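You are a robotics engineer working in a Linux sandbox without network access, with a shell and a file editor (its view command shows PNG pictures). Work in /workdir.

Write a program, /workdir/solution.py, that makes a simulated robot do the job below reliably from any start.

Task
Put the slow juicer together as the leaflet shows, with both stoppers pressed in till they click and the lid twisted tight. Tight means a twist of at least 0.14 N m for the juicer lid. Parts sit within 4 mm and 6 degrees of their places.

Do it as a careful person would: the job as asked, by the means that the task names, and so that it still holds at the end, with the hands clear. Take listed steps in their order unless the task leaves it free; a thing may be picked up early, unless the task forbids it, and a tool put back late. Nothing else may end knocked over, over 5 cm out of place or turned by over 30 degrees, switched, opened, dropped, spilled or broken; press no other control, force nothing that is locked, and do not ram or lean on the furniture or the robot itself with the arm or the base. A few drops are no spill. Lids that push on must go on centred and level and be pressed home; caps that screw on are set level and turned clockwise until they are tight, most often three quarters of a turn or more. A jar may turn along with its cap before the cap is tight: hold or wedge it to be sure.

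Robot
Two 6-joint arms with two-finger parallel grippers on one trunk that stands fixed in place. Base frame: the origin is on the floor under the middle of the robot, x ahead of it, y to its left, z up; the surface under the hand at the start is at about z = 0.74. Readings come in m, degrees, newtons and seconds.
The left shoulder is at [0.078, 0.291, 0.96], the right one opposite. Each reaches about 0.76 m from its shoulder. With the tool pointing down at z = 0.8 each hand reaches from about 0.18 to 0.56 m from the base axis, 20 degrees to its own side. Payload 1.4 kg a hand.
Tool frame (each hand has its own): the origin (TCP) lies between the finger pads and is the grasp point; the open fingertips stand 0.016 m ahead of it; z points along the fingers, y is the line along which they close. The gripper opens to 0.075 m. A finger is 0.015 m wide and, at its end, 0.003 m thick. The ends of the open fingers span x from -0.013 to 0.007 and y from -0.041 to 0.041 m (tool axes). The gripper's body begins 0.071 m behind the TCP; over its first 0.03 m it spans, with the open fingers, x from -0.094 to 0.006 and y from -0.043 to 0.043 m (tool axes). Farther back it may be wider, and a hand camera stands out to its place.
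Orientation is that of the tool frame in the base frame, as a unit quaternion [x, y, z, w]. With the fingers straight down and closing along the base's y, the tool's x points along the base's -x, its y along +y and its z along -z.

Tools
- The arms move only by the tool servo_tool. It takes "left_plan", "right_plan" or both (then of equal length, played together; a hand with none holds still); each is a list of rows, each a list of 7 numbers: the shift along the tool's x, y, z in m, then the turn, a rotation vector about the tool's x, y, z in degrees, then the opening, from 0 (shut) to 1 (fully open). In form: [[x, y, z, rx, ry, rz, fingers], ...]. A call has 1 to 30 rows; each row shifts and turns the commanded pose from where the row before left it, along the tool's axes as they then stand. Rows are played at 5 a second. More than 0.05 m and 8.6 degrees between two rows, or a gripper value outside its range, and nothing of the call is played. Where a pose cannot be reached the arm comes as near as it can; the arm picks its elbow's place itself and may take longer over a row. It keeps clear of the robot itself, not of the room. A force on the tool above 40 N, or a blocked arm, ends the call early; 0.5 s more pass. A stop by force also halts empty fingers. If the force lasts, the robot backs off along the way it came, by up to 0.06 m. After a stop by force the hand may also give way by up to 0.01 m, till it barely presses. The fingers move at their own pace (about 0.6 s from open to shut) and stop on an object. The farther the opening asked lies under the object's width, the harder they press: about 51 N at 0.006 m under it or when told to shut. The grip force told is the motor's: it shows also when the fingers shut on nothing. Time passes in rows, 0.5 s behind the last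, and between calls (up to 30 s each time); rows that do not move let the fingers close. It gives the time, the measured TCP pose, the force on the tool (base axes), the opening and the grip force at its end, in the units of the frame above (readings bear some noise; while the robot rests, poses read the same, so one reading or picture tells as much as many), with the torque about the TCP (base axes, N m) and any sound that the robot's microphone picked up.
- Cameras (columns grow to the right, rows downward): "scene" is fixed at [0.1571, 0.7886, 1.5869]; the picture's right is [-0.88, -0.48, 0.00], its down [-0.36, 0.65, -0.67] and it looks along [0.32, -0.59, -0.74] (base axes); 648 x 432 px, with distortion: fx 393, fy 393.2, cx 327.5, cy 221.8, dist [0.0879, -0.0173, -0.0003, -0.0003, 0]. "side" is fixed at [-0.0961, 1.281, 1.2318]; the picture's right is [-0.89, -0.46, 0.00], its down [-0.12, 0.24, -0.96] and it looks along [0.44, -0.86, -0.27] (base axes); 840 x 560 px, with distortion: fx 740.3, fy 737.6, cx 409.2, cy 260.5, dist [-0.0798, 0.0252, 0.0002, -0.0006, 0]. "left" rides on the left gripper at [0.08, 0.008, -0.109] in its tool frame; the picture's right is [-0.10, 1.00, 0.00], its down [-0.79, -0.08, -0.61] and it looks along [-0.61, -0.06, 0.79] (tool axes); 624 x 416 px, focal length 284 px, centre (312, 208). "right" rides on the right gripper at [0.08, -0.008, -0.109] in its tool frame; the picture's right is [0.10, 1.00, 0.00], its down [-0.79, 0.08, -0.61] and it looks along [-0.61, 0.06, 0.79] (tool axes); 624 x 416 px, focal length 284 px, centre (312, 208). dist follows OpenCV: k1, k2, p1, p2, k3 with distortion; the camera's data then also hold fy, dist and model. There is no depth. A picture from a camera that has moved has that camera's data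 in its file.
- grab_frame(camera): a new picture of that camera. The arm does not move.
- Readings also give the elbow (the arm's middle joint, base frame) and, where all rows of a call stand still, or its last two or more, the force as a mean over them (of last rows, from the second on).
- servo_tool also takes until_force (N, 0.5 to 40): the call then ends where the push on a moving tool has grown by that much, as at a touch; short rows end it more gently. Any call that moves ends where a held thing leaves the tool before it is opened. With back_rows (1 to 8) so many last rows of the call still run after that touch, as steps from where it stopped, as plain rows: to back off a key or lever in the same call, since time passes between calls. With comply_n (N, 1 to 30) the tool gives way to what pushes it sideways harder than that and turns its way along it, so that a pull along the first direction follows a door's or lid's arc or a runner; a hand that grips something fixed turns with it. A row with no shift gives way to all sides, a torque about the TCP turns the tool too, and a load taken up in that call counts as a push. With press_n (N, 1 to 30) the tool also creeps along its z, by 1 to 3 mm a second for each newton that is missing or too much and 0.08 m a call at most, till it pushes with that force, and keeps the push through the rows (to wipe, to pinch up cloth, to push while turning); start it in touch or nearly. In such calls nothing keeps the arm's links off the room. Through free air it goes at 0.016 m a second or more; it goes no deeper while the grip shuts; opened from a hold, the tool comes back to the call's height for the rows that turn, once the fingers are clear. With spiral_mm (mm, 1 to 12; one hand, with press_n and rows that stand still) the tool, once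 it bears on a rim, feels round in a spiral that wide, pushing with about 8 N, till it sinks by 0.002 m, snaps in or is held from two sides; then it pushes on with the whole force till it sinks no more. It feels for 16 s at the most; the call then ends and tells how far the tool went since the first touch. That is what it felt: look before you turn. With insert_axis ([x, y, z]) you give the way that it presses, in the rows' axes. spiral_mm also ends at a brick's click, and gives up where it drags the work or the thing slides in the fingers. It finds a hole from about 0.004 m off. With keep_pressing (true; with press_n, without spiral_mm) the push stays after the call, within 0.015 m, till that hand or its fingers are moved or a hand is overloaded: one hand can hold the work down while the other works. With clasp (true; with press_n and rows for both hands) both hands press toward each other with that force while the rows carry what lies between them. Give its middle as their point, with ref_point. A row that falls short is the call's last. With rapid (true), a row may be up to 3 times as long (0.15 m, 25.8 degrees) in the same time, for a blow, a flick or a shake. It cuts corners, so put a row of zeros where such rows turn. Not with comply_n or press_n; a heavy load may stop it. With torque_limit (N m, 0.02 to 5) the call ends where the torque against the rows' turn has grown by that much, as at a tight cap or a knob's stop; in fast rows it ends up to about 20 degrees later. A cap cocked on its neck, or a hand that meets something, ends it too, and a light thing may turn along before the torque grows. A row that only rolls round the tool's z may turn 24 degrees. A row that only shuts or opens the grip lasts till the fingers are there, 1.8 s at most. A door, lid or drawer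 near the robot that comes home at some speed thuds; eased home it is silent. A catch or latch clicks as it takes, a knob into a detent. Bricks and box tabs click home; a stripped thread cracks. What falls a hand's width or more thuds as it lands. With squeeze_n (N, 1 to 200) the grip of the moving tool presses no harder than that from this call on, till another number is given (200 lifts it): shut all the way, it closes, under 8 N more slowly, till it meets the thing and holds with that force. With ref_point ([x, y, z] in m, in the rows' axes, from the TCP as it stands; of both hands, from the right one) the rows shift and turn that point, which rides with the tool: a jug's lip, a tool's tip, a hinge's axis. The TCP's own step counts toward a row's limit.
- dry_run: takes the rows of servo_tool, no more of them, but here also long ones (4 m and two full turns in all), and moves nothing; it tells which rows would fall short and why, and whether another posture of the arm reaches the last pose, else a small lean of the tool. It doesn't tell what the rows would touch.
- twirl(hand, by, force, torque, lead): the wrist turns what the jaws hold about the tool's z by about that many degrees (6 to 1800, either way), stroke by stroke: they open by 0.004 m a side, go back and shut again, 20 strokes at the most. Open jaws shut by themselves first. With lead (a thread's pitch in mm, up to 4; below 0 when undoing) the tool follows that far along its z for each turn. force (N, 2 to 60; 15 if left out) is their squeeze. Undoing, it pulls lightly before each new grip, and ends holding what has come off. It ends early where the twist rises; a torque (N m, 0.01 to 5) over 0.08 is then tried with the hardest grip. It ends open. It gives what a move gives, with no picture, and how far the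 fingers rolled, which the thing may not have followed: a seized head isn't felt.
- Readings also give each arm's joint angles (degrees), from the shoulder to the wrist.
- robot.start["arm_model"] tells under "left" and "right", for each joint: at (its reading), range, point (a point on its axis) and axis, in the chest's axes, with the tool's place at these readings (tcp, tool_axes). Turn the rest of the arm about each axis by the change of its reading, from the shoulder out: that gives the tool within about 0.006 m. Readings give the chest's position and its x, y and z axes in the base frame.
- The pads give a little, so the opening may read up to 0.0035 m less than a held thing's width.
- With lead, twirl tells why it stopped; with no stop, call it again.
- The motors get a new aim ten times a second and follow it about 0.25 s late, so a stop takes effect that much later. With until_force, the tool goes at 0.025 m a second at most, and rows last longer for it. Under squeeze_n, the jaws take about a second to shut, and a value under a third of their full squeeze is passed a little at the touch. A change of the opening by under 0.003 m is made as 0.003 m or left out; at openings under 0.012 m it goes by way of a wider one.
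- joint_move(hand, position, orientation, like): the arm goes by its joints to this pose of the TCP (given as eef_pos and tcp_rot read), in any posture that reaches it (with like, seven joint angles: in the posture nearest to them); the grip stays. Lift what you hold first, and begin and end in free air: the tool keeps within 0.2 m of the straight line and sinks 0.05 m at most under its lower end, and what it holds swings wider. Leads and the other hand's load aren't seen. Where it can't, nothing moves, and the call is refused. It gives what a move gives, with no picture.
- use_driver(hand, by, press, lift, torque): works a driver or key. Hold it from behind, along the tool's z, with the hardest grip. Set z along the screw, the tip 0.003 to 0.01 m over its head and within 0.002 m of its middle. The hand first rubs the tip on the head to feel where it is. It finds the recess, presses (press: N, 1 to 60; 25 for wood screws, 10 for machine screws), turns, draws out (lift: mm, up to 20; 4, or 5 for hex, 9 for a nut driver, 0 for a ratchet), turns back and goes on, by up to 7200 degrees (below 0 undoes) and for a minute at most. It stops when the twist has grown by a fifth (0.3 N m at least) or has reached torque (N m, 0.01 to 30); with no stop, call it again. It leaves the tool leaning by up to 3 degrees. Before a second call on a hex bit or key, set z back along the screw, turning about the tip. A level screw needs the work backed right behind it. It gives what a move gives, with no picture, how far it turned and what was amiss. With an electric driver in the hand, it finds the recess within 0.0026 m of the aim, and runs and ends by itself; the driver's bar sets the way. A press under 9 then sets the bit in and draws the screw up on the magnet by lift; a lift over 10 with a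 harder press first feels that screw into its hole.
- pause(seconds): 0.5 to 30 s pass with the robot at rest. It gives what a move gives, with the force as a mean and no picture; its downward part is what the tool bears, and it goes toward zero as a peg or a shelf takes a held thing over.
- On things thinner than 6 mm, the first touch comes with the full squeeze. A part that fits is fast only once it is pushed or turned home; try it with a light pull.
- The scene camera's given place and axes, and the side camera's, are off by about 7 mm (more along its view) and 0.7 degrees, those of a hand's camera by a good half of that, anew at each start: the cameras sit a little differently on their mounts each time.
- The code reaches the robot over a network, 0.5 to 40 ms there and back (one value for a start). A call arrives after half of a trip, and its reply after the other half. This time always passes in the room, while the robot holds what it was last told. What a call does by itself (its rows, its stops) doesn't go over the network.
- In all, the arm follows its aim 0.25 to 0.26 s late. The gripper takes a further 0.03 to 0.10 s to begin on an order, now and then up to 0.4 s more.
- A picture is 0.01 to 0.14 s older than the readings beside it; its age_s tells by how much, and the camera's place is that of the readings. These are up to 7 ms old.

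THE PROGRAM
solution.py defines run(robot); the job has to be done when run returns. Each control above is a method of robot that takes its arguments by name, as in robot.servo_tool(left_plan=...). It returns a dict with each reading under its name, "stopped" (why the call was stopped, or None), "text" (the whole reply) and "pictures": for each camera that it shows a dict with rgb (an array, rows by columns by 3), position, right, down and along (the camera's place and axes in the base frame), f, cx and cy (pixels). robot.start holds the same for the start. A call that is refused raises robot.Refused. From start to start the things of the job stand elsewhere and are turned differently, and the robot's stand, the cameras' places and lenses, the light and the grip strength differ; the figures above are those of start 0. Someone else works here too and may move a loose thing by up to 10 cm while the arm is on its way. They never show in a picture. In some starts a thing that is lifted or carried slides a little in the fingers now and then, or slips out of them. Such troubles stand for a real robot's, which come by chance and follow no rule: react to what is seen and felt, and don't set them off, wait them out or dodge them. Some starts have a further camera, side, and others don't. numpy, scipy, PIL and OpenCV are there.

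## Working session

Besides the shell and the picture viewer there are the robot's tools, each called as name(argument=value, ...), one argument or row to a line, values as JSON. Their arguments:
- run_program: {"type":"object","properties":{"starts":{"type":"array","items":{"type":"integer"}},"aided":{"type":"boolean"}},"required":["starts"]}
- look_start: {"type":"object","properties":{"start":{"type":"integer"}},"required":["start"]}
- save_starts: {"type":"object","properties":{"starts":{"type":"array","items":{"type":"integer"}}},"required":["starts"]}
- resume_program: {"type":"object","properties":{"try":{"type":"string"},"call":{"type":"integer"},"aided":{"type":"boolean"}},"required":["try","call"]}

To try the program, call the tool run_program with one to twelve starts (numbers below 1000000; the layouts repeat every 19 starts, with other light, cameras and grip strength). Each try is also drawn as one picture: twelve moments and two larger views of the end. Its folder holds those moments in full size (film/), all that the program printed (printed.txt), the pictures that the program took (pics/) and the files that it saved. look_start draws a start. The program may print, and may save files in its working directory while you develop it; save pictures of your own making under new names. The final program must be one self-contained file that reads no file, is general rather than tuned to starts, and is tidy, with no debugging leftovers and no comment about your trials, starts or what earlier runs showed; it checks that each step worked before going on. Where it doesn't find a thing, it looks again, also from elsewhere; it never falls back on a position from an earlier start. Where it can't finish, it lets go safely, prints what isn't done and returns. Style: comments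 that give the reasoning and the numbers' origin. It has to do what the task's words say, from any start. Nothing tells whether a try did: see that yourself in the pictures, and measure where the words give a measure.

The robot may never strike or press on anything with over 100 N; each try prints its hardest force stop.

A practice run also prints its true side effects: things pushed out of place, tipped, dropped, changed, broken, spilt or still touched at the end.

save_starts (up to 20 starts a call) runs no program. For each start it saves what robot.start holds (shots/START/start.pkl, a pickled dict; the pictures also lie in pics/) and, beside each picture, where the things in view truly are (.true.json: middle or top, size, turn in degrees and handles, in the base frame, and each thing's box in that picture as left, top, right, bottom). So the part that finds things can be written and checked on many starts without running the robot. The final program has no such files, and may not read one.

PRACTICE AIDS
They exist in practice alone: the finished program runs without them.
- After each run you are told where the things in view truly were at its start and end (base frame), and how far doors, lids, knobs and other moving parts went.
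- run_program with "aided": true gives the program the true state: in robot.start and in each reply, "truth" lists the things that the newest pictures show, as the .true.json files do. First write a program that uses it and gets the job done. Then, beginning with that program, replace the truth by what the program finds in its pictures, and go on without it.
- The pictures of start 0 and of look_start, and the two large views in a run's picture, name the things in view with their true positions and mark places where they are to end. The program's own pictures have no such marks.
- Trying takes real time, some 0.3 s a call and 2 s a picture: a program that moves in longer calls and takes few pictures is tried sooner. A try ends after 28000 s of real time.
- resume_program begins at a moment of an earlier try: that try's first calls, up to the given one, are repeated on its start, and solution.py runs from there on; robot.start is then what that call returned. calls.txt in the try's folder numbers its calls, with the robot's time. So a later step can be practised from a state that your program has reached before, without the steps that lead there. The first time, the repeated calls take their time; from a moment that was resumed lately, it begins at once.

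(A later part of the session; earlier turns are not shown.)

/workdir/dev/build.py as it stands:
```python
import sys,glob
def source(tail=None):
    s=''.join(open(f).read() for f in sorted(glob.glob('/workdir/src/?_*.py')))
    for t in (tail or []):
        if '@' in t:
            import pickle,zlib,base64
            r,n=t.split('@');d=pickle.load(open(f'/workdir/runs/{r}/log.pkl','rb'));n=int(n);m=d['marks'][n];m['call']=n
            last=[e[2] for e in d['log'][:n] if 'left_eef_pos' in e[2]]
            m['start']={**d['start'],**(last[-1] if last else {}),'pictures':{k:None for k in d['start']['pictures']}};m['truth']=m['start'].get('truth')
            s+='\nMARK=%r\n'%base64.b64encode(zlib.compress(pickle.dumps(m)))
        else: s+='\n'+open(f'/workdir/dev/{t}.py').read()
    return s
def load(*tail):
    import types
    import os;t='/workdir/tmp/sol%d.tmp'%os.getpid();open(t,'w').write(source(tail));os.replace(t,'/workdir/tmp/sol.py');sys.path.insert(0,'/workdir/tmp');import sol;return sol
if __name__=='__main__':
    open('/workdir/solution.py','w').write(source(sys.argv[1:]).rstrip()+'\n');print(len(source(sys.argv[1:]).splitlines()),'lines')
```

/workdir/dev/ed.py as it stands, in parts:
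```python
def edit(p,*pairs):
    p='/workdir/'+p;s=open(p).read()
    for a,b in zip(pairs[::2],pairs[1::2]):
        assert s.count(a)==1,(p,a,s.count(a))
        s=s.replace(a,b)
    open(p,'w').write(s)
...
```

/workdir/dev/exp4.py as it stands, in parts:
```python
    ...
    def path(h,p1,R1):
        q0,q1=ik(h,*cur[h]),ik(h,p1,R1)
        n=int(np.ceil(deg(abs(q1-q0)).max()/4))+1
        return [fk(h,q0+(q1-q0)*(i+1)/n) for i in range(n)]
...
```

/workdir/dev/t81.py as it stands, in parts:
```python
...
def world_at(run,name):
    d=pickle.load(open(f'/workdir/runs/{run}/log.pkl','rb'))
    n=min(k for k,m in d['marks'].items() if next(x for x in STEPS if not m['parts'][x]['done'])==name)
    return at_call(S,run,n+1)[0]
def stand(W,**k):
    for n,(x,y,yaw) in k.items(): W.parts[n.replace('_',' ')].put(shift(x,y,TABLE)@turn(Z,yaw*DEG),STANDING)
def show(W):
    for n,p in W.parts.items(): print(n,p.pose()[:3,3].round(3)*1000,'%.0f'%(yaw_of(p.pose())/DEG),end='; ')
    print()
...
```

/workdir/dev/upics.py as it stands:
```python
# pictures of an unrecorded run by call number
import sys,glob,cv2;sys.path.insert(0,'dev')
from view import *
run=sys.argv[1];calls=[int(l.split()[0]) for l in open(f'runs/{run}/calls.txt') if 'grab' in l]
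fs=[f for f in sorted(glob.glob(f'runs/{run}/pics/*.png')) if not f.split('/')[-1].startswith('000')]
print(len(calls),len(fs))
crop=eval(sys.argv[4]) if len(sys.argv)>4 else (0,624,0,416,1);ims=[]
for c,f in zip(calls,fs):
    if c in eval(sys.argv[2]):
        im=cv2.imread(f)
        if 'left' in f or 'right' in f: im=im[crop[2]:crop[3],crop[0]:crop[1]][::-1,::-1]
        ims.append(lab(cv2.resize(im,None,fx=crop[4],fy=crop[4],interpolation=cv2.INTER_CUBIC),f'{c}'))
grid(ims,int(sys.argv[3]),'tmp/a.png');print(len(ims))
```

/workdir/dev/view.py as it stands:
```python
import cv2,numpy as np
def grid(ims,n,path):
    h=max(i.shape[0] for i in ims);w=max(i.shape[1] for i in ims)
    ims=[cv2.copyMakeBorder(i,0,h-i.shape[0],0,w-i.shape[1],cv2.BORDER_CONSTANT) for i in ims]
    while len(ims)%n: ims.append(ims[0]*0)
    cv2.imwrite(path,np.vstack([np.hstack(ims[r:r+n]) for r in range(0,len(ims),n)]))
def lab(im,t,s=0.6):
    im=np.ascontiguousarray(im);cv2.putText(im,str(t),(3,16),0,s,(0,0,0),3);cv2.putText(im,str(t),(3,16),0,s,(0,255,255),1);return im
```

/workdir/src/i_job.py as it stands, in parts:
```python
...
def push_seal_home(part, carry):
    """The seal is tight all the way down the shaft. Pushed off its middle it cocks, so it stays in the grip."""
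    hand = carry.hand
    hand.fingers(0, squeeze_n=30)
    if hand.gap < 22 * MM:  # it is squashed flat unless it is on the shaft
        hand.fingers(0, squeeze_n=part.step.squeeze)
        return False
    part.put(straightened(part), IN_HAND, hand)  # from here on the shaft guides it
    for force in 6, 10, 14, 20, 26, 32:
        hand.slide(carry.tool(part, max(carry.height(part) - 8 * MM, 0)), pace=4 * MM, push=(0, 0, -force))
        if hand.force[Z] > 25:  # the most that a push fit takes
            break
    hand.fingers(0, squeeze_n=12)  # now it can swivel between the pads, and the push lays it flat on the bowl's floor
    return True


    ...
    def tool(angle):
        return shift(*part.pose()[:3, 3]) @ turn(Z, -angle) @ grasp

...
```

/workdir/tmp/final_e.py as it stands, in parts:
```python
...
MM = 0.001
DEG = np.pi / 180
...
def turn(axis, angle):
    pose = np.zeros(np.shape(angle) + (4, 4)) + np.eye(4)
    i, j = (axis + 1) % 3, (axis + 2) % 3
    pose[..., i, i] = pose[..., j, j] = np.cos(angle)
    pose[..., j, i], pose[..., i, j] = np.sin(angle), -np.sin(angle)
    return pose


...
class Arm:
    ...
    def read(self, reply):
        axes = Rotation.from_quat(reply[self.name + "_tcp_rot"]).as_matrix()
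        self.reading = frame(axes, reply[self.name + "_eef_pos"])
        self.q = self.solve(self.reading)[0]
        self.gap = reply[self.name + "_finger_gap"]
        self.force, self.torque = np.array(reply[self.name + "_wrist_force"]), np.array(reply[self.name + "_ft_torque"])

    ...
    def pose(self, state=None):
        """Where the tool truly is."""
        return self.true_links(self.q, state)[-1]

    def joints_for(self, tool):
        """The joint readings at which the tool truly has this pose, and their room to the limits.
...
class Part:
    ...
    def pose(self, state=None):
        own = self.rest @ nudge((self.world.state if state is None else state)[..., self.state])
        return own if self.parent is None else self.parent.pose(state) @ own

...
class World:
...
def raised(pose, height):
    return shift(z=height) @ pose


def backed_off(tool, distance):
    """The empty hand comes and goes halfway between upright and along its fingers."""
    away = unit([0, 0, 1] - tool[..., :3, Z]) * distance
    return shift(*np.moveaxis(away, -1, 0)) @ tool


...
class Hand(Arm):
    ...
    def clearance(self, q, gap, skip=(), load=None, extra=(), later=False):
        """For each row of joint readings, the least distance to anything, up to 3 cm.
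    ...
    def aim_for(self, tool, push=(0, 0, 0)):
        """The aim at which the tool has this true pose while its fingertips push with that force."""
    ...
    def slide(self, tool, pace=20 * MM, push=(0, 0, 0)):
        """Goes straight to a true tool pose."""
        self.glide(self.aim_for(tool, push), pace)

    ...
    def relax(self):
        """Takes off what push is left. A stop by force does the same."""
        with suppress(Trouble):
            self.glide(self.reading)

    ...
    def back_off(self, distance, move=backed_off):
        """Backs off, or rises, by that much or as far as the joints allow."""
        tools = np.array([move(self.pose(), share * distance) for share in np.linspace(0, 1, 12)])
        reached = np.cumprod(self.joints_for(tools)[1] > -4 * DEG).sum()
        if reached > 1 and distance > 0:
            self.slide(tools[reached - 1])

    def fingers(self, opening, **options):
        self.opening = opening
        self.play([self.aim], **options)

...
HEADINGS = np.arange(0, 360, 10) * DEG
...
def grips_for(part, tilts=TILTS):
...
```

View /workdir/runs/088_start287/film.png

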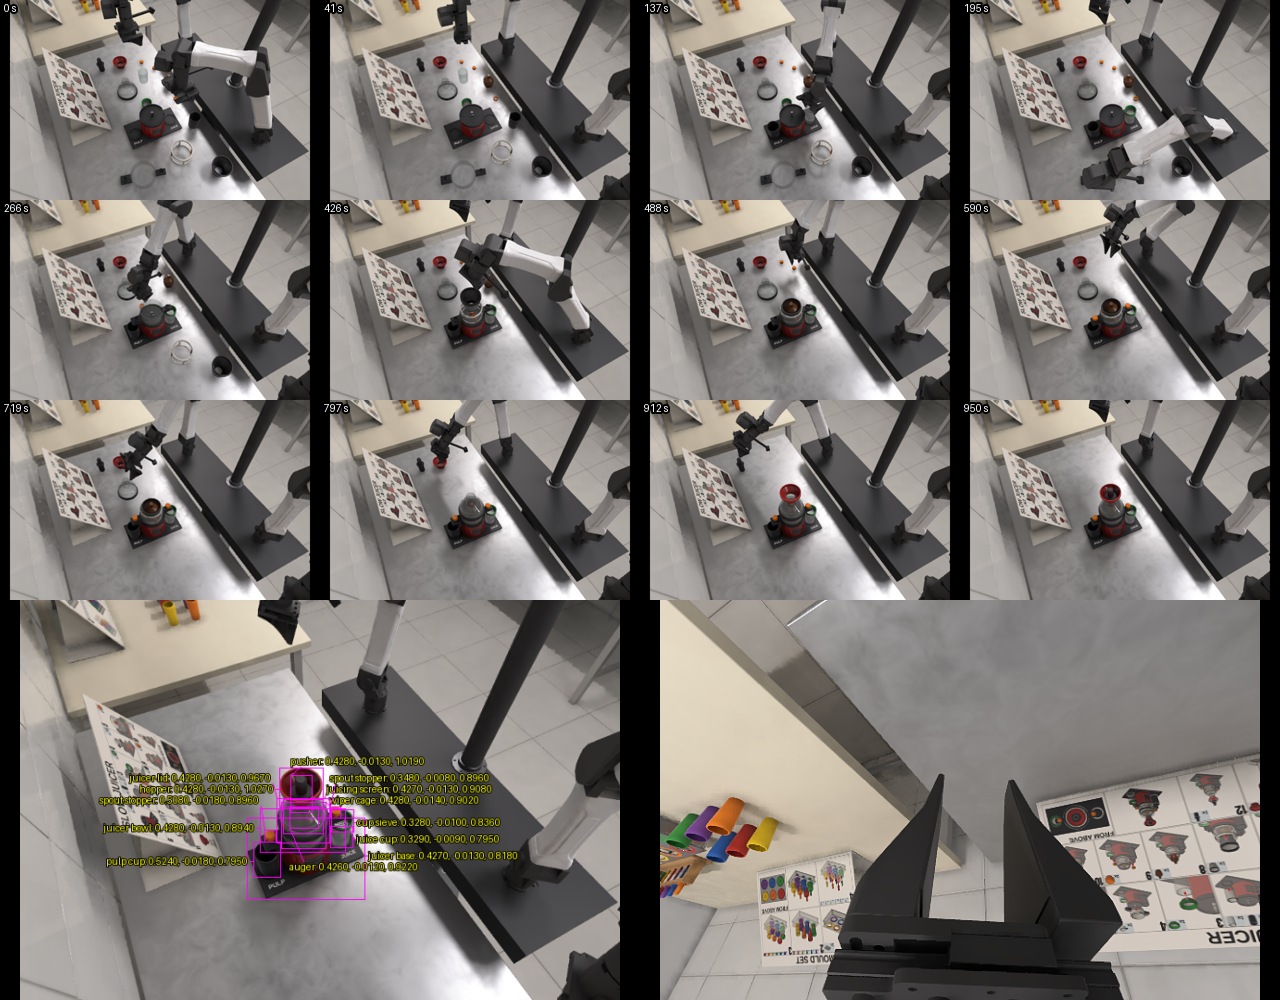

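View /workdir/runs/088_start290/film.png

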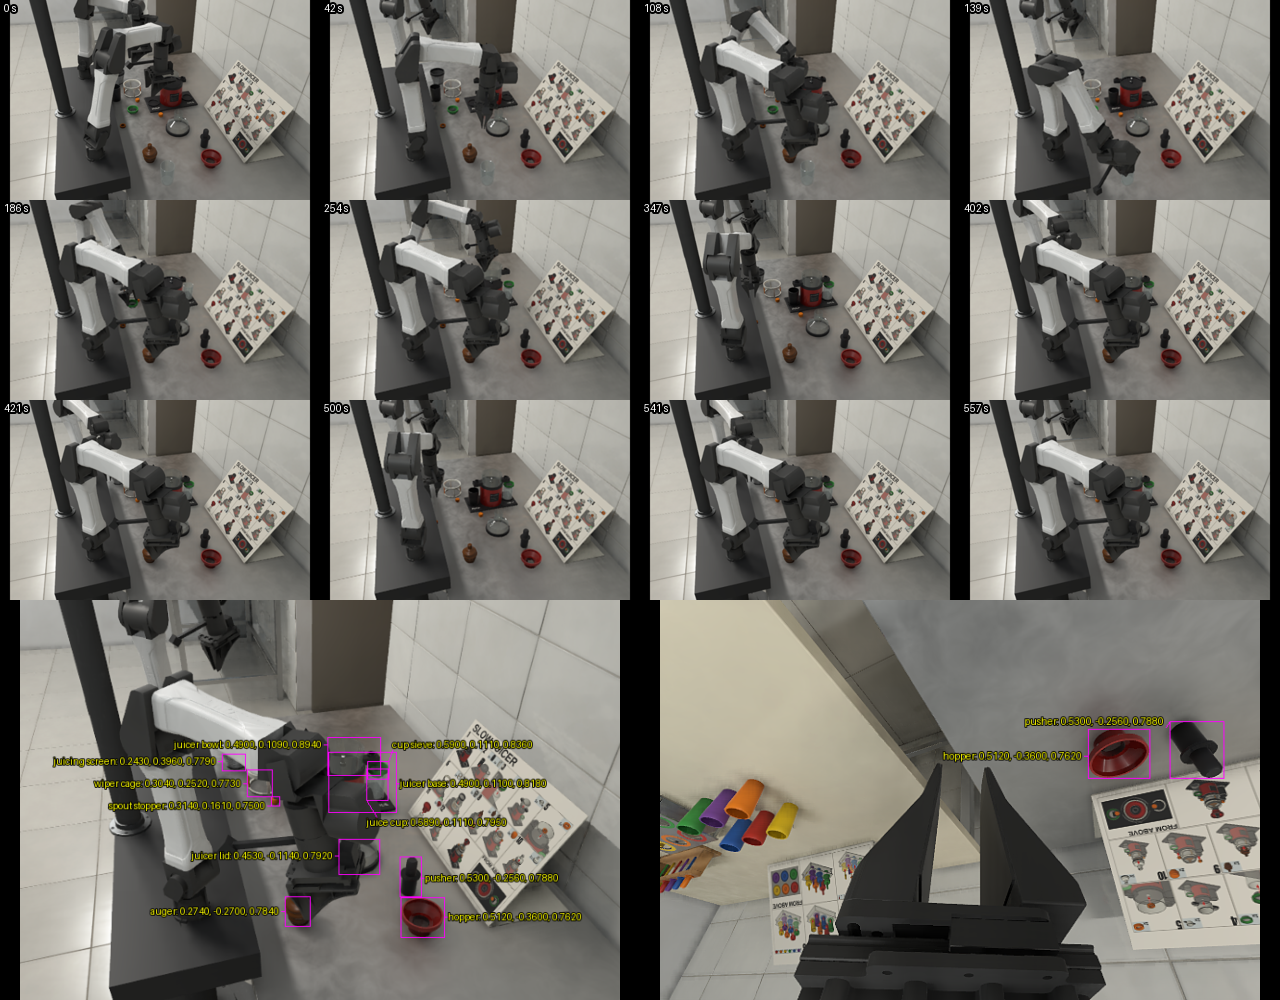

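```bash
cd /workdir && python3 dev/upics.py 088_start287 "[*range(192,246),*range(436,470),*range(574,607)]" 9 "(0,624,0,416,0.28)" && cp tmp/a.png tmp/b.png; python3 dev/upics.py 088_start290 "[*range(205,256),*range(271,305)]" 9 "(0,624,0,416,0.3)"; for r in "205,246" "436,470" "574,607"; do sed -n ${r}p runs/088_start287/calls.txt | awk '{printf "%s:%s%s ",$1,$2,($4=="grab_frame"?"g":"")}'; echo; echo; done; cat runs/088_start287/pics/240_*.json | head -30
```

```text
265 265
54
174 174
47
205:278.5 206:278.5g 207:278.7g 208:278.8g 209:280.6 210:281.7 211:281.7g 212:283.1 213:284.2 214:286.2 215:286.2g 216:287.2 217:288.9 218:290.6 219:292.3 220:293.8 221:295.3 222:296.9 223:297.8 224:299.5 225:300.2 226:302.3 227:302.3g 228:306.1 229:309.6 230:309.6g 231:313.3 232:317.5 233:317.5g 234:321.4 235:321.4g 236:321.5g 237:321.6g 238:326.3 239:326.3g 240:329.2 241:329.2g 242:337.9 243:337.9g 244:338.1g 245:338.2g 246:339.9 

436:557.2 437:558.1 438:559.7 439:563.7 440:563.7g 441:564.0g 442:564.0g 443:565.9 444:565.9g 445:567.2 446:568.4 447:568.4g 448:569.8 449:571.3 450:572.6 451:573.3 452:574.4 453:576.8 454:576.8g 455:580.1 456:580.2g 457:585.1 458:585.1g 459:589.3 460:589.3g 461:589.7g 462:589.7g 463:594.5 464:594.5g 465:599.0 466:599.0g 467:610.6 468:610.6g 469:610.7g 470:613.6 

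574:796.9 575:796.9g 576:797.0g 577:797.0g 578:798.9 579:798.9g 580:800.1 581:801.2 582:801.2g 583:802.4 584:804.4 585:805.9 586:805.9g 587:809.2 588:810.1 589:812.1 590:812.1g 591:816.3 592:816.3g 593:822.9 594:822.9g 595:828.5 596:828.5g 597:828.7g 598:828.7g 599:833.7 600:833.7g 601:838.6 602:838.6g 603:855.7 604:855.8g 605:855.9g 606:855.9g 607:857.7 

{"position": [0.3353, -0.0897, 0.9782], "right": [-0.6872, 0.7244, -0.0554], "down": [0.2939, 0.347, 0.8907], "along": [0.6644, 0.5958, -0.4513], "f": 284.4, "cx": 312.0, "cy": 208.0, "age_s": 0.03}
```

View /workdir/tmp/b.png

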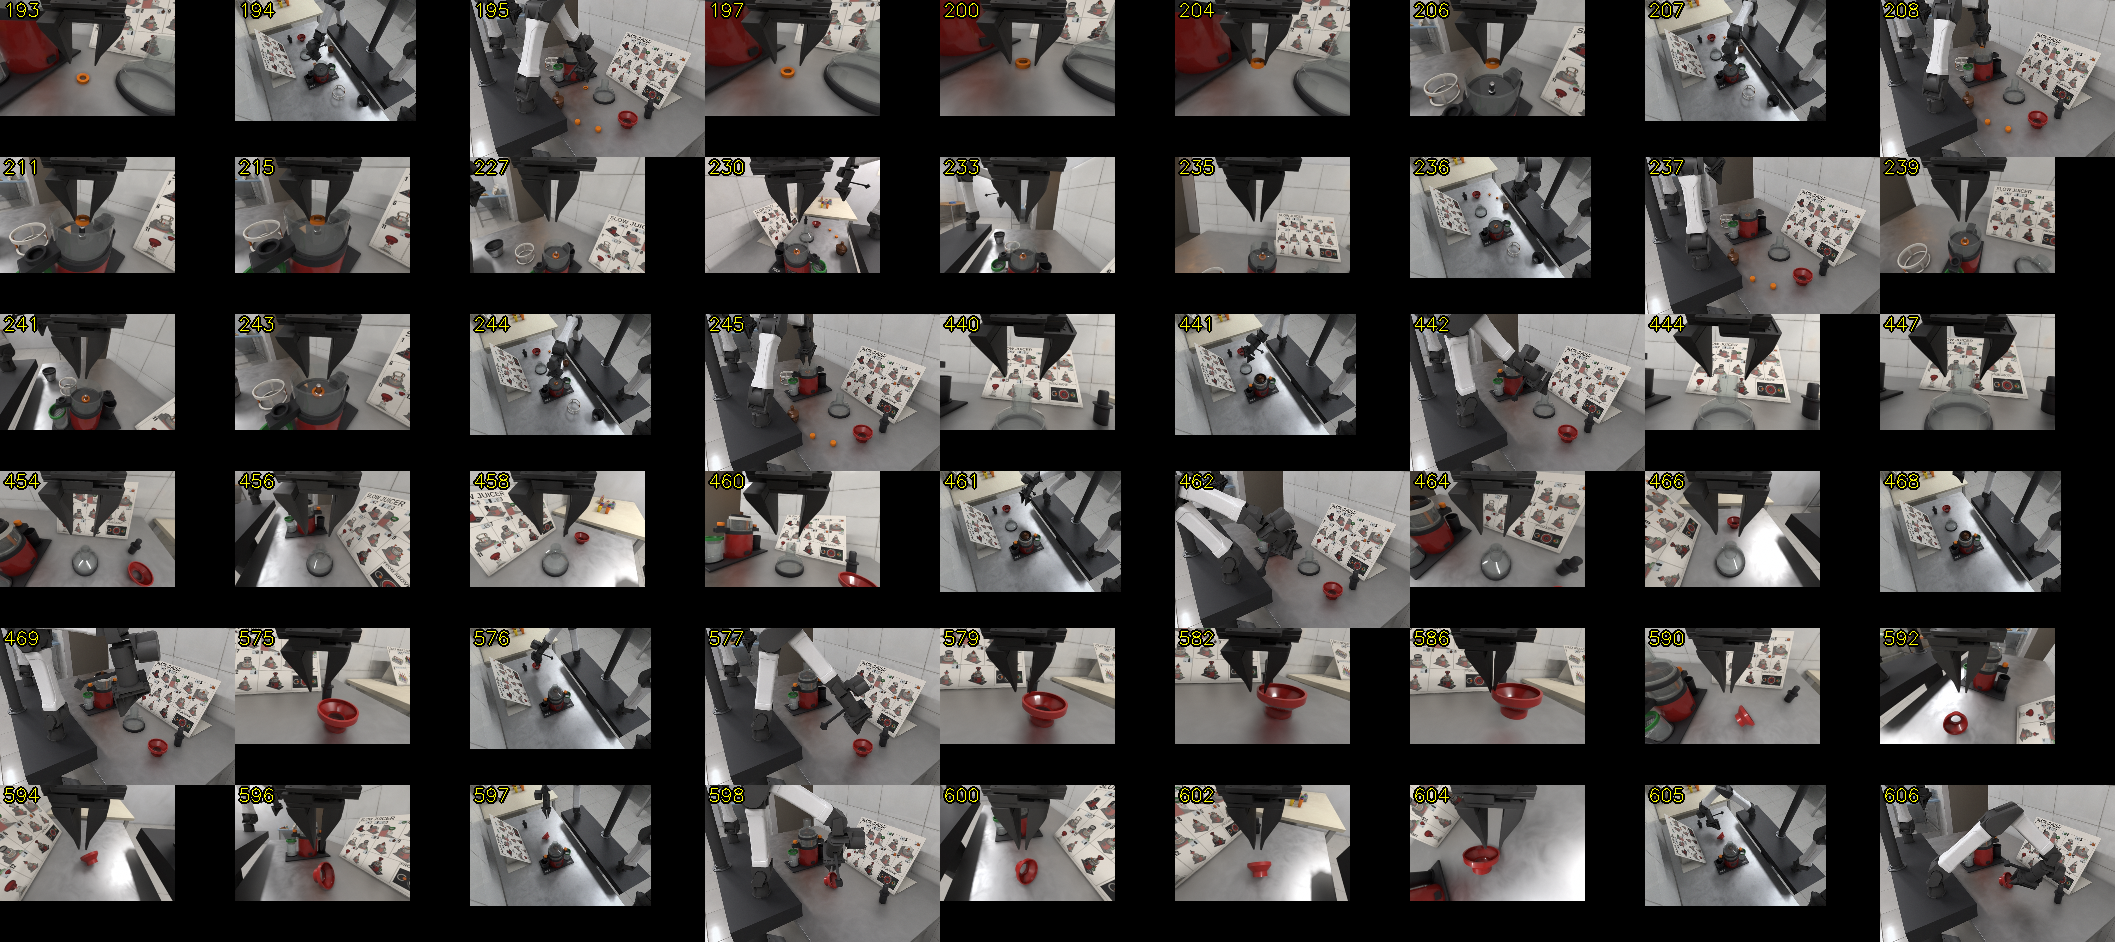

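View /workdir/tmp/a.png

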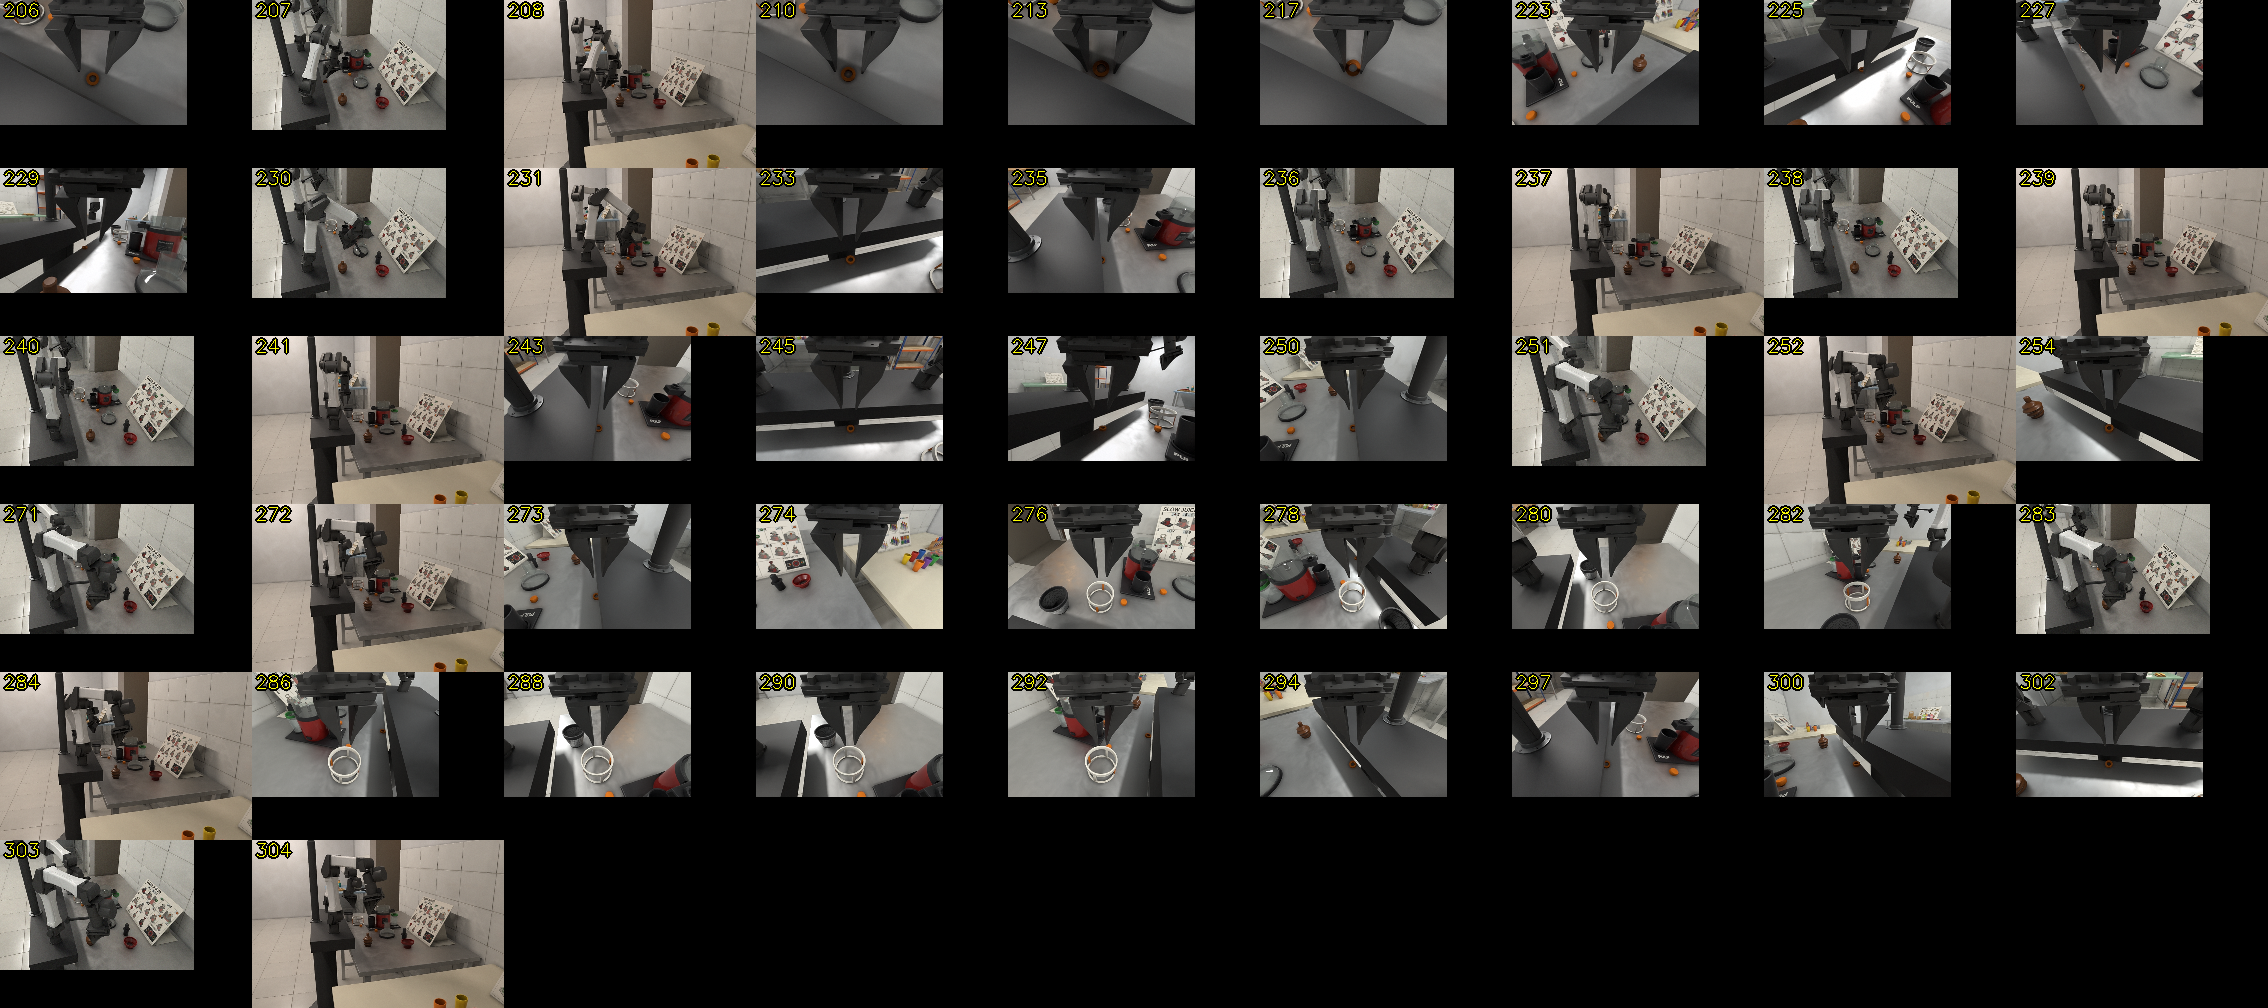

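```bash
cd /workdir && cat > solution.py <<'EOF'
def run(robot):
    print(robot.start["stopped"]); print(robot.start["text"][:1500])
EOF
cat > dev/t105.py <<'EOF'
exec(open('/workdir/dev/t81.py').read().split("if __name__")[0])
W=world_at('069_start214','seal');show(W)
stand(W,seal=(0.167,0.011,0))
p=W.parts['seal']
T=np.arange(-60,86,5)*DEG
grips=grips_for(p,T)
for hand in W.arms:
    tools = p.pose() @ turn(Z, HEADINGS) @ np.array([grip.tool for grip in grips])[:, None]
    q,room=hand.joints_for(tools)
    g,h=np.nonzero(room>0)
    c=hand.clearance(q[g,h],0.033,skip=[p],later=True)
    q2,r2=hand.joints_for(raised(tools[g,h],.04));c2=hand.clearance(q2,0.0245,skip=[p],later=True)
    q3,r3=hand.joints_for(backed_off(tools[g,h],.05));c3=hand.clearance(q3,0.033,skip=[p],later=True)
    for i in np.argsort(-c)[:25]:
        print(hand.name,'hold',g[i]//len(T),'tilt',round(T[g[i]%len(T)]/DEG),'head',h[i]*10,'room %.1f'%(room[g[i],h[i]]/DEG),'clear %.1f  raised %.1f (%.1f) backed %.1f (%.1f)'%(c[i]*1000,c2[i]*1000,r2[i]/DEG,c3[i]*1000,r3[i]/DEG))
EOF
python3 dev/t105.py
```

```text
base [481. 109. 740.] 1; leaflet [ 640. -190.  740.] -90; pulp cup [384. 108. 752.] -129; juice cup [580. 111. 753.] 21; sieve [581. 110. 823.] 61; bowl [482. 110. 865.] 1; seal [190. -28. 740.] 0; cage [294. 252. 740.] 91; screen [233. 395. 740.] 0; auger [ 265. -273.  740.] 0; pulp stopper [392.   0. 740.] 0; juice stopper [304. 160. 740.] 0; lid [ 445. -116.  740.] -0; hopper [ 504. -362.  740.] 0; pusher [ 522. -258.  740.] 0; 
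left hold 1 tilt -35 head 0 room 27.9 clear 7.5  raised -13.2 (22.1) backed -1.4 (18.4)
left hold 1 tilt -40 head 0 room 22.7 clear 6.7  raised -13.7 (17.4) backed 0.5 (13.2)
left hold 1 tilt -40 head 350 room 15.4 clear 6.7  raised -15.6 (10.4) backed -2.9 (6.0)
left hold 1 tilt -40 head 10 room 31.1 clear 6.7  raised -15.6 (25.3) backed -2.9 (21.2)
left hold 1 tilt -30 head 0 room 32.8 clear 6.1  raised -12.9 (26.6) backed -3.3 (23.2)
left hold 0 tilt -35 head 0 room 28.3 clear 6.0  raised -13.3 (22.5) backed -2.4 (18.8)
left hold 0 tilt -30 head 0 room 33.2 clear 5.7  raised -13.0 (27.0) backed -4.3 (23.6)
left hold 0 tilt -40 head 350 room 15.7 clear 5.2  raised -15.8 (10.8) backed -3.9 (6.4)
left hold 0 tilt -40 head 0 room 23.1 clear 5.2  raised -13.4 (17.8) backed -0.5 (13.6)
left hold 0 tilt -40 head 10 room 31.5 clear 5.2  raised -15.8 (25.7) backed -3.9 (21.6)
left hold 1 tilt -35 head 350 room 21.2 clear 3.8  raised -15.6 (15.7) backed -4.8 (11.8)
left hold 1 tilt -35 head 10 room 35.6 clear 3.8  raised -15.6 (29.4) backed -4.8 (25.7)
left hold 0 tilt -35 head 350 room 21.5 clear 3.8  raised -15.5 (16.1) backed -5.8 (12.2)
left hold 0 tilt -35 head 10 room 36.0 clear 3.8  raised -15.5 (29.8) backed -5.8 (26.1)
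left hold 1 tilt -25 head 0 room 37.4 clear 3.1  raised -12.6 (30.8) backed -5.1 (27.7)
left hold 0 tilt -25 head 0 room 37.8 clear 2.8  raised -13.0 (31.2) backed -6.0 (28.1)
left hold 1 tilt -40 head 340 room 9.0 clear 1.5  raised -18.0 (4.2) backed -6.4 (-0.5)
left hold 1 tilt -40 head 20 room 40.6 clear 1.5  raised -18.0 (34.3) backed -6.5 (30.1)
left hold 0 tilt -40 head 340 room 9.4 clear 1.5  raised -17.8 (4.7) backed -7.4 (-0.1)
left hold 0 tilt -40 head 20 room 41.0 clear 1.5  raised -17.8 (34.7) backed -7.4 (30.6)
left hold 1 tilt -30 head 350 room 26.7 clear 0.8  raised -15.4 (20.8) backed -6.7 (17.3)
left hold 1 tilt -30 head 10 room 39.7 clear 0.8  raised -15.4 (33.1) backed -6.7 (29.7)
left hold 0 tilt -30 head 350 room 27.1 clear 0.6  raised -15.7 (21.2) backed -7.6 (17.7)
left hold 0 tilt -30 head 10 room 40.1 clear 0.6  raised -15.7 (33.5) backed -7.6 (30.1)
left hold 1 tilt -20 head 0 room 41.7 clear -0.0  raised -12.6 (34.7) backed -6.9 (32.0)
right hold 1 tilt -40 head 350 room 34.4 clear 6.6  raised -15.7 (28.7) backed -2.9 (24.6)
right hold 1 tilt -30 head 0 room 35.0 clear 6.0  raised -12.9 (28.9) backed -3.4 (25.5)
right hold 0 tilt -30 head 0 room 35.4 clear 5.8  raised -13.1 (29.3) backed -4.3 (25.9)
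right hold 0 tilt -35 head 0 room 30.6 clear 5.6  raised -13.3 (24.9) backed -2.5 (21.2)
right hold 1 tilt -35 head 0 room 30.3 clear 5.3  raised -13.3 (24.5) backed -1.5 (20.8)
right hold 0 tilt -40 head 350 room 34.8 clear 5.2  raised -15.8 (29.1) backed -3.9 (25.0)
right hold 1 tilt -35 head 350 room 38.6 clear 3.8  raised -15.7 (32.5) backed -4.9 (28.8)
right hold 0 tilt -35 head 350 room 39.0 clear 3.7  raised -15.5 (32.9) backed -5.8 (29.2)
right hold 1 tilt -25 head 0 room 39.4 clear 3.1  raised -12.7 (32.9) backed -5.2 (29.9)
right hold 0 tilt -25 head 0 room 39.8 clear 2.7  raised -13.1 (33.3) backed -6.1 (30.3)
right hold 1 tilt -40 head 340 room 44.7 clear 1.4  raised -18.0 (38.5) backed -6.5 (34.3)
right hold 0 tilt -40 head 340 room 45.2 clear 1.4  raised -17.9 (38.9) backed -7.5 (34.7)
right hold 1 tilt -30 head 10 room 28.3 clear 0.8  raised -15.4 (22.5) backed -6.7 (19.0)
right hold 1 tilt -30 head 350 room 42.5 clear 0.7  raised -15.4 (36.0) backed -6.7 (32.7)
right hold 0 tilt -30 head 10 room 28.7 clear 0.5  raised -15.8 (22.9) backed -7.7 (19.4)
right hold 0 tilt -30 head 350 room 42.9 clear 0.5  raised -15.8 (36.4) backed -7.7 (33.1)
right hold 1 tilt -20 head 0 room 43.5 clear -0.1  raised -12.7 (36.7) backed -7.0 (34.0)
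right hold 0 tilt -20 head 0 room 43.9 clear -0.6  raised -13.0 (37.1) backed -7.7 (34.4)
right hold 1 tilt -35 head 340 room 48.0 clear -1.7  raised -17.7 (41.3) backed -8.4 (37.6)
right hold 0 tilt -35 head 340 room 48.4 clear -2.0  raised -18.2 (41.8) backed -9.3 (38.0)
right hold 0 tilt -40 head 0 room 25.5 clear -2.0  raised -13.5 (20.3) backed -0.5 (16.1)
right hold 1 tilt -40 head 0 room 25.2 clear -2.2  raised -13.7 (19.9) backed 0.5 (15.7)
right hold 1 tilt -25 head 10 room 33.6 clear -2.5  raised -15.4 (27.4) backed -8.5 (24.3)
right hold 1 tilt -25 head 350 room 45.9 clear -2.5  raised -15.4 (39.1) backed -8.6 (36.1)
right hold 0 tilt -25 head 10 room 33.9 clear -2.9  raised -15.8 (27.8) backed -9.4 (24.7)
```

resume_program(
  try="088_start287",
  call=224,
)

```text
start 287: the program ran to its end; ended at 299 s after 0 calls; force stops 1, the hardest at 255 N; side effects: none; picture: runs/089_start287/film.png
truly, at the start (base frame, m): juicer base middle [0.427, -0.013, 0.818], turned 178.0 degrees; juice cup middle [0.338, -0.319, 0.783], turned -7.0 degrees; pulp cup middle [0.233, 0.068, 0.783], turned -161.0 degrees; cup sieve middle [0.394, -0.155, 0.752], turned 126.0 degrees; juicer bowl middle [0.57, 0.186, 0.769], turned 164.0 degrees; shaft seal middle [0.232, -0.115, 0.744], turned 64.0 degrees; wiper cage middle [0.371, 0.178, 0.773], turned -109.0 degrees; juicing screen middle [0.257, 0.319, 0.779], turned 79.0 degrees; auger middle [0.222, -0.224, 0.784], turned -154.0 degrees; hopper middle [0.415, -0.494, 0.762], turned 29.0 degrees; pusher middle [0.529, -0.512, 0.788], turned 108.0 degrees; spout stopper middle [0.289, -0.456, 0.75], turned 8.0 degrees; spout stopper middle [0.24, -0.374, 0.75], turned 159.0 degrees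; juicer lid middle [0.456, -0.285, 0.792], turned -169.0 degrees; juicer leaflet middle [0.71, -0.307, 0.873], turned -91.0 degrees
truly, at the end (base frame, m): juicer base middle [0.427, -0.013, 0.818], turned 177.0 degrees; juice cup middle [0.329, -0.009, 0.795], turned 10.0 degrees; pulp cup middle [0.524, -0.018, 0.795], turned 169.0 degrees; cup sieve middle [0.328, -0.01, 0.836], turned 138.0 degrees; juicer bowl middle [0.427, -0.014, 0.894], turned 177.0 degrees; shaft seal middle [0.427, -0.012, 0.875], turned 50.0 degrees; wiper cage middle [0.371, 0.178, 0.773], turned -109.0 degrees; juicing screen middle [0.257, 0.319, 0.779], turned 79.0 degrees; auger middle [0.222, -0.224, 0.784], turned -154.0 degrees; hopper middle [0.415, -0.494, 0.762], turned 29.0 degrees; pusher middle [0.529, -0.512, 0.788], turned 108.0 degrees; spout stopper middle [0.289, -0.456, 0.75], turned 8.0 degrees; spout stopper middle [0.24, -0.374, 0.75], turned 159.0 degrees; juicer lid middle [0.456, -0.285, 0.792], turned -169.0 degrees; juicer leaflet middle [0.71, -0.307, 0.873], turned -91.0 degrees
None
time: 299.5
left_eef_pos: [0.2251, 0.5039, 1.0222]
left_tcp_rot: [-0.241, 0.959, 0.054, 0.142]
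left_wrist_force: [0.0, -0.6, 0.4]
left_ft_torque: [0.01, 0.02, -0.05]
left_finger_gap: 0.0133
left_finger_force: 0.1
left_joint angles: [-50.4, -8.0, 0.0, 101.9, 69.3, 85.4, -21.6]
left_elbow: [0.049, 0.2871, 1.2209]
right_eef_pos: [0.4339, -0.0005, 0.9575]
right_tcp_rot: [-0.319, 0.913, 0.084, 0.241]
right_wrist_force: [-1.5, -1.4, -1.4]
right_ft_torque: [0.01, -0.04, -0.03]
right_finger_gap: 0.0
right_finger_force: 0.0
right_joint angles: [38.7, 28.6, 0.0, 75.9, 45.9, 90.1, 0.1]
right_elbow: [0.174, -0.208, 1.192]
right joints allow a turn about the tool's z of: [120.0, -120.0]
chest position: [0.0, 0.0, 0.96]
chest axes: [[1.0, 0.0, 0.0], [0.0, 1.0, 0.0], [0.0, 0.0, 1.0]]
stops so far: 1, the hardest at 255 N
```

```bash
cd /workdir && cat > solution.py <<'EOF'
def show(r):
    print(r["stopped"], [l for l in r["text"].splitlines() if l.startswith(("right_e","right_w","right_f","right_j","stops","heard"))])
def run(robot):
    show(robot.start)
    show(robot.servo_tool(right_plan=[[0]*7], squeeze_n=12))
EOF
python3 dev/upics.py 088_start287 "[206,211,215,227,243,246,247,248,249,250,251]" 4 "(170,454,60,300,1.5)"
```

```text
265 265
7
```

resume_program(
  try="088_start287",
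  call=222,
)

```text
start 287: the program ran to its end; ended at 298 s after 1 calls; force stops 1, the hardest at 255 N; side effects: none; picture: runs/090_start287/film.png
truly, at the start (base frame, m): juicer base middle [0.427, -0.013, 0.818], turned 178.0 degrees; juice cup middle [0.338, -0.319, 0.783], turned -7.0 degrees; pulp cup middle [0.233, 0.068, 0.783], turned -161.0 degrees; cup sieve middle [0.394, -0.155, 0.752], turned 126.0 degrees; juicer bowl middle [0.57, 0.186, 0.769], turned 164.0 degrees; shaft seal middle [0.232, -0.115, 0.744], turned 64.0 degrees; wiper cage middle [0.371, 0.178, 0.773], turned -109.0 degrees; juicing screen middle [0.257, 0.319, 0.779], turned 79.0 degrees; auger middle [0.222, -0.224, 0.784], turned -154.0 degrees; hopper middle [0.415, -0.494, 0.762], turned 29.0 degrees; pusher middle [0.529, -0.512, 0.788], turned 108.0 degrees; spout stopper middle [0.289, -0.456, 0.75], turned 8.0 degrees; spout stopper middle [0.24, -0.374, 0.75], turned 159.0 degrees; juicer lid middle [0.456, -0.285, 0.792], turned -169.0 degrees; juicer leaflet middle [0.71, -0.307, 0.873], turned -91.0 degrees
truly, at the end (base frame, m): juicer base middle [0.427, -0.013, 0.818], turned 177.0 degrees; juice cup middle [0.329, -0.009, 0.795], turned 10.0 degrees; pulp cup middle [0.524, -0.018, 0.795], turned 169.0 degrees; cup sieve middle [0.328, -0.01, 0.836], turned 138.0 degrees; juicer bowl middle [0.427, -0.014, 0.894], turned 177.0 degrees; shaft seal middle [0.427, -0.012, 0.875], turned 50.0 degrees; wiper cage middle [0.371, 0.178, 0.773], turned -109.0 degrees; juicing screen middle [0.257, 0.319, 0.779], turned 79.0 degrees; auger middle [0.222, -0.224, 0.784], turned -154.0 degrees; hopper middle [0.415, -0.494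, 0.762], turned 29.0 degrees; pusher middle [0.529, -0.512, 0.788], turned 108.0 degrees; spout stopper middle [0.289, -0.456, 0.75], turned 8.0 degrees; spout stopper middle [0.24, -0.374, 0.75], turned 159.0 degrees; juicer lid middle [0.456, -0.285, 0.792], turned -169.0 degrees; juicer leaflet middle [0.71, -0.307, 0.873], turned -91.0 degrees
None ['right_eef_pos: [0.4193, -0.015, 0.8814]', 'right_wrist_force: [-0.6, -0.7, 24.0]', 'right_ft_torque: [0.1, -0.12, -0.01]', 'right_finger_gap: 0.026', 'right_finger_force: 27.0', 'right_joint angles: [38.7, 31.7, 0.0, 87.1, 37.5, 90.8, -0.4]', 'right_elbow: [0.184, -0.201, 1.185]']
stopped in row 1 (right hand): the force on the tool passed its limit at 255 N (the readings are from after the stop); the commanded pose is now the measured one ['right_eef_pos: [0.4355, 0.0017, 0.904]', 'right_wrist_force: [0.5, 0.0, -1.1]', 'right_ft_torque: [0.02, -0.01, -0.02]', 'right_finger_gap: 0.018', 'right_finger_force: 0.0', 'right_joint angles: [38.8, 30.0, 0.0, 86.4, 33.1, 90.2, 0.3]', 'right_elbow: [0.1781, -0.205, 1.1889]', 'stops so far: 1, the hardest at 255 N']
```

View /workdir/tmp/a.png

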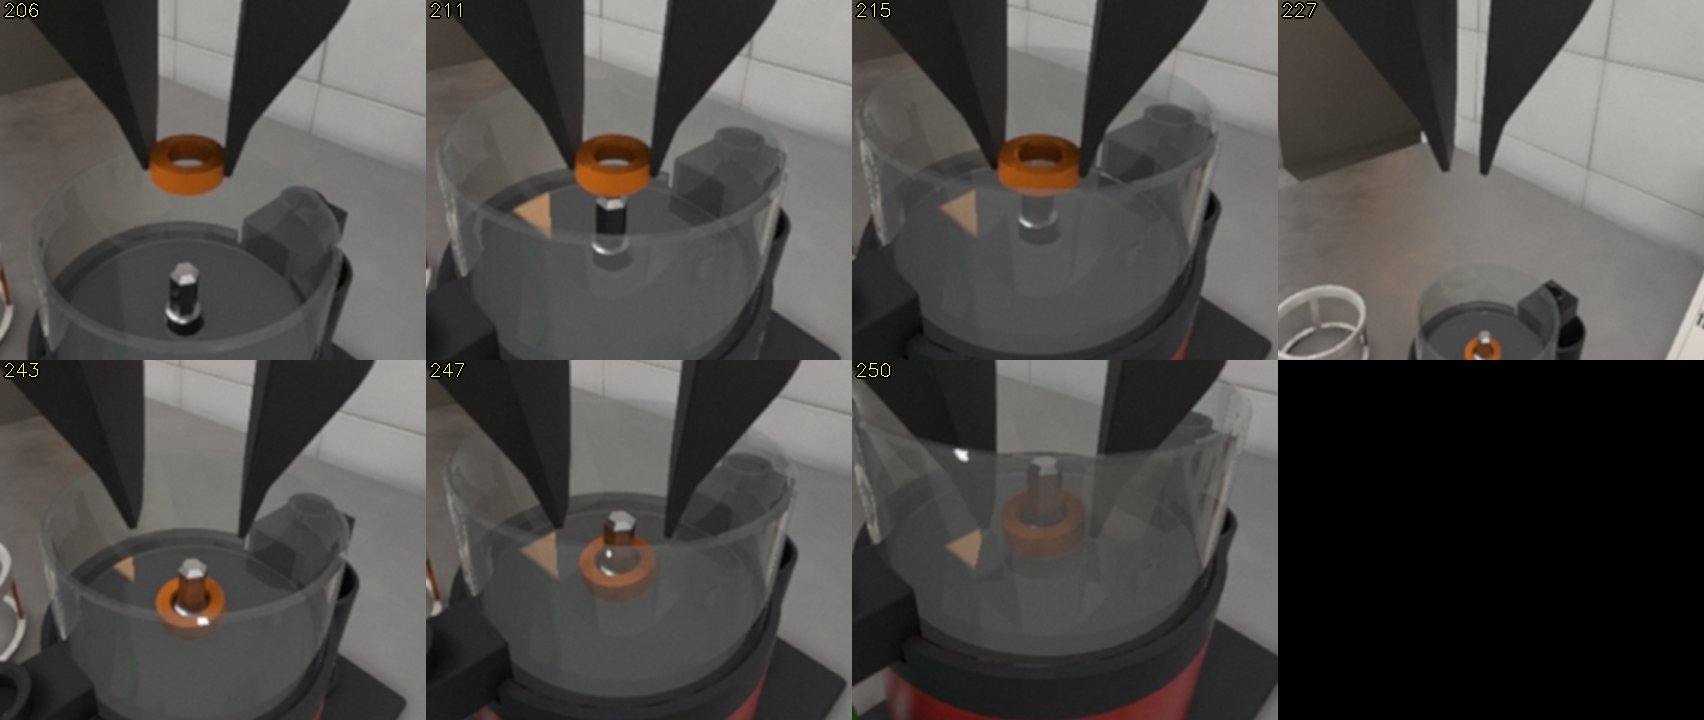

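```bash
cd /workdir && python3 - <<'EOF'
import sys;sys.path.insert(0,'dev')
from ed import *
edit('src/i_job.py',
'''    hand.fingers(0, squeeze_n=12)  # now it can swivel between the pads, and the push lays it flat on the bowl's floor
    return True
''','''    # In a lighter grip it can swivel between the pads, so that the push lays it flat on the bowl's floor.
    # The push is taken off meanwhile, or the tensed arm could shoot the fingertips into that floor.
    hand.relax()
    hand.fingers(0, squeeze_n=12)
    hand.slide(carry.tool(part, 0), pace=3 * MM, push=(0, 0, -force))
    return True
''')
EOF
cat > dev/exp21.py <<'EOF'
def run(robot):
    robot.start['pictures']={}
    W=World(robot);h=W.arms[1];h.opening=0
    def s(t): print(t,h.reading[:3,3].round(4),h.force,h.gap)
    s('start');T=h.pose();h.aim=h.aim_for(T,(0,0,-25));print((h.aim-h.reading)[:3,3])
    try:
        h.relax();s('relaxed')
        h.fingers(0,squeeze_n=12);s('loose')
        h.slide(T,pace=3*MM,push=(0,0,-25));s('pushed')
        h.relax();s('relaxed')
        h.fingers(.0345);h.back_off(.05)
    except Trouble as e: print(e)
    robot.grab_frame(camera='right')
EOF
python3 dev/build.py exp21
```

```text
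2352 lines
```

resume_program(
  try="088_start287",
  call=222,
)

```text
start 287: the program ran to its end; ended at 308 s after 7 calls; force stops 0; side effects: none; picture: runs/091_start287/film.png
truly, at the start (base frame, m): juicer base middle [0.427, -0.013, 0.818], turned 178.0 degrees; juice cup middle [0.338, -0.319, 0.783], turned -7.0 degrees; pulp cup middle [0.233, 0.068, 0.783], turned -161.0 degrees; cup sieve middle [0.394, -0.155, 0.752], turned 126.0 degrees; juicer bowl middle [0.57, 0.186, 0.769], turned 164.0 degrees; shaft seal middle [0.232, -0.115, 0.744], turned 64.0 degrees; wiper cage middle [0.371, 0.178, 0.773], turned -109.0 degrees; juicing screen middle [0.257, 0.319, 0.779], turned 79.0 degrees; auger middle [0.222, -0.224, 0.784], turned -154.0 degrees; hopper middle [0.415, -0.494, 0.762], turned 29.0 degrees; pusher middle [0.529, -0.512, 0.788], turned 108.0 degrees; spout stopper middle [0.289, -0.456, 0.75], turned 8.0 degrees; spout stopper middle [0.24, -0.374, 0.75], turned 159.0 degrees; juicer lid middle [0.456, -0.285, 0.792], turned -169.0 degrees; juicer leaflet middle [0.71, -0.307, 0.873], turned -91.0 degrees
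truly, at the end (base frame, m): juicer base middle [0.427, -0.013, 0.818], turned 178.0 degrees; juice cup middle [0.33, -0.008, 0.795], turned 11.0 degrees; pulp cup middle [0.526, -0.017, 0.795], turned 169.0 degrees; cup sieve middle [0.33, -0.009, 0.836], turned 133.0 degrees; juicer bowl middle [0.426, -0.013, 0.894], turned 178.0 degrees; shaft seal middle [0.427, -0.013, 0.873], turned 38.0 degrees; wiper cage middle [0.371, 0.178, 0.773], turned -109.0 degrees; juicing screen middle [0.257, 0.319, 0.779], turned 79.0 degrees; auger middle [0.222, -0.224, 0.784], turned -154.0 degrees; hopper middle [0.415, -0.494, 0.762], turned 29.0 degrees; pusher middle [0.529, -0.512, 0.788], turned 108.0 degrees; spout stopper middle [0.289, -0.456, 0.75], turned 8.0 degrees; spout stopper middle [0.24, -0.374, 0.75], turned 159.0 degrees; juicer lid middle [0.456, -0.285, 0.792], turned -169.0 degrees; juicer leaflet middle [0.71, -0.307, 0.873], turned -91.0 degrees
start [ 0.4193 -0.015   0.8814] [-0.6 -0.7 24. ] 0.026
[-0.0237804  -0.01836038 -0.02139004]
relaxed [ 0.4231 -0.0114  0.8885] [-2.3 -2.5  7.9] 0.026
loose [ 0.4231 -0.0115  0.8886] [-0.8 -0.5  7.2] 0.026
pushed [ 0.4191 -0.0147  0.881 ] [ 1.2 -0.4 24.8] 0.026
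relaxed [ 0.423  -0.0115  0.8886] [1.9 1.3 9.2] 0.026
```

```bash
cd /workdir && cat > solution.py <<'EOF'
def show(r):
    print(r["stopped"], [l for l in r["text"].splitlines() if l.startswith(("time","right_ee","right_w","right_fi","stops","heard"))])
def run(robot):
    show(robot.servo_tool(right_plan=[[0]*7]))
    show(robot.servo_tool(right_plan=[[0]*7]*10))
    robot.grab_frame(camera='right')
    show(robot.servo_tool(right_plan=[[0]*7], squeeze_n=12))
    robot.grab_frame(camera='right')
EOF
```

```text
(no output)
```

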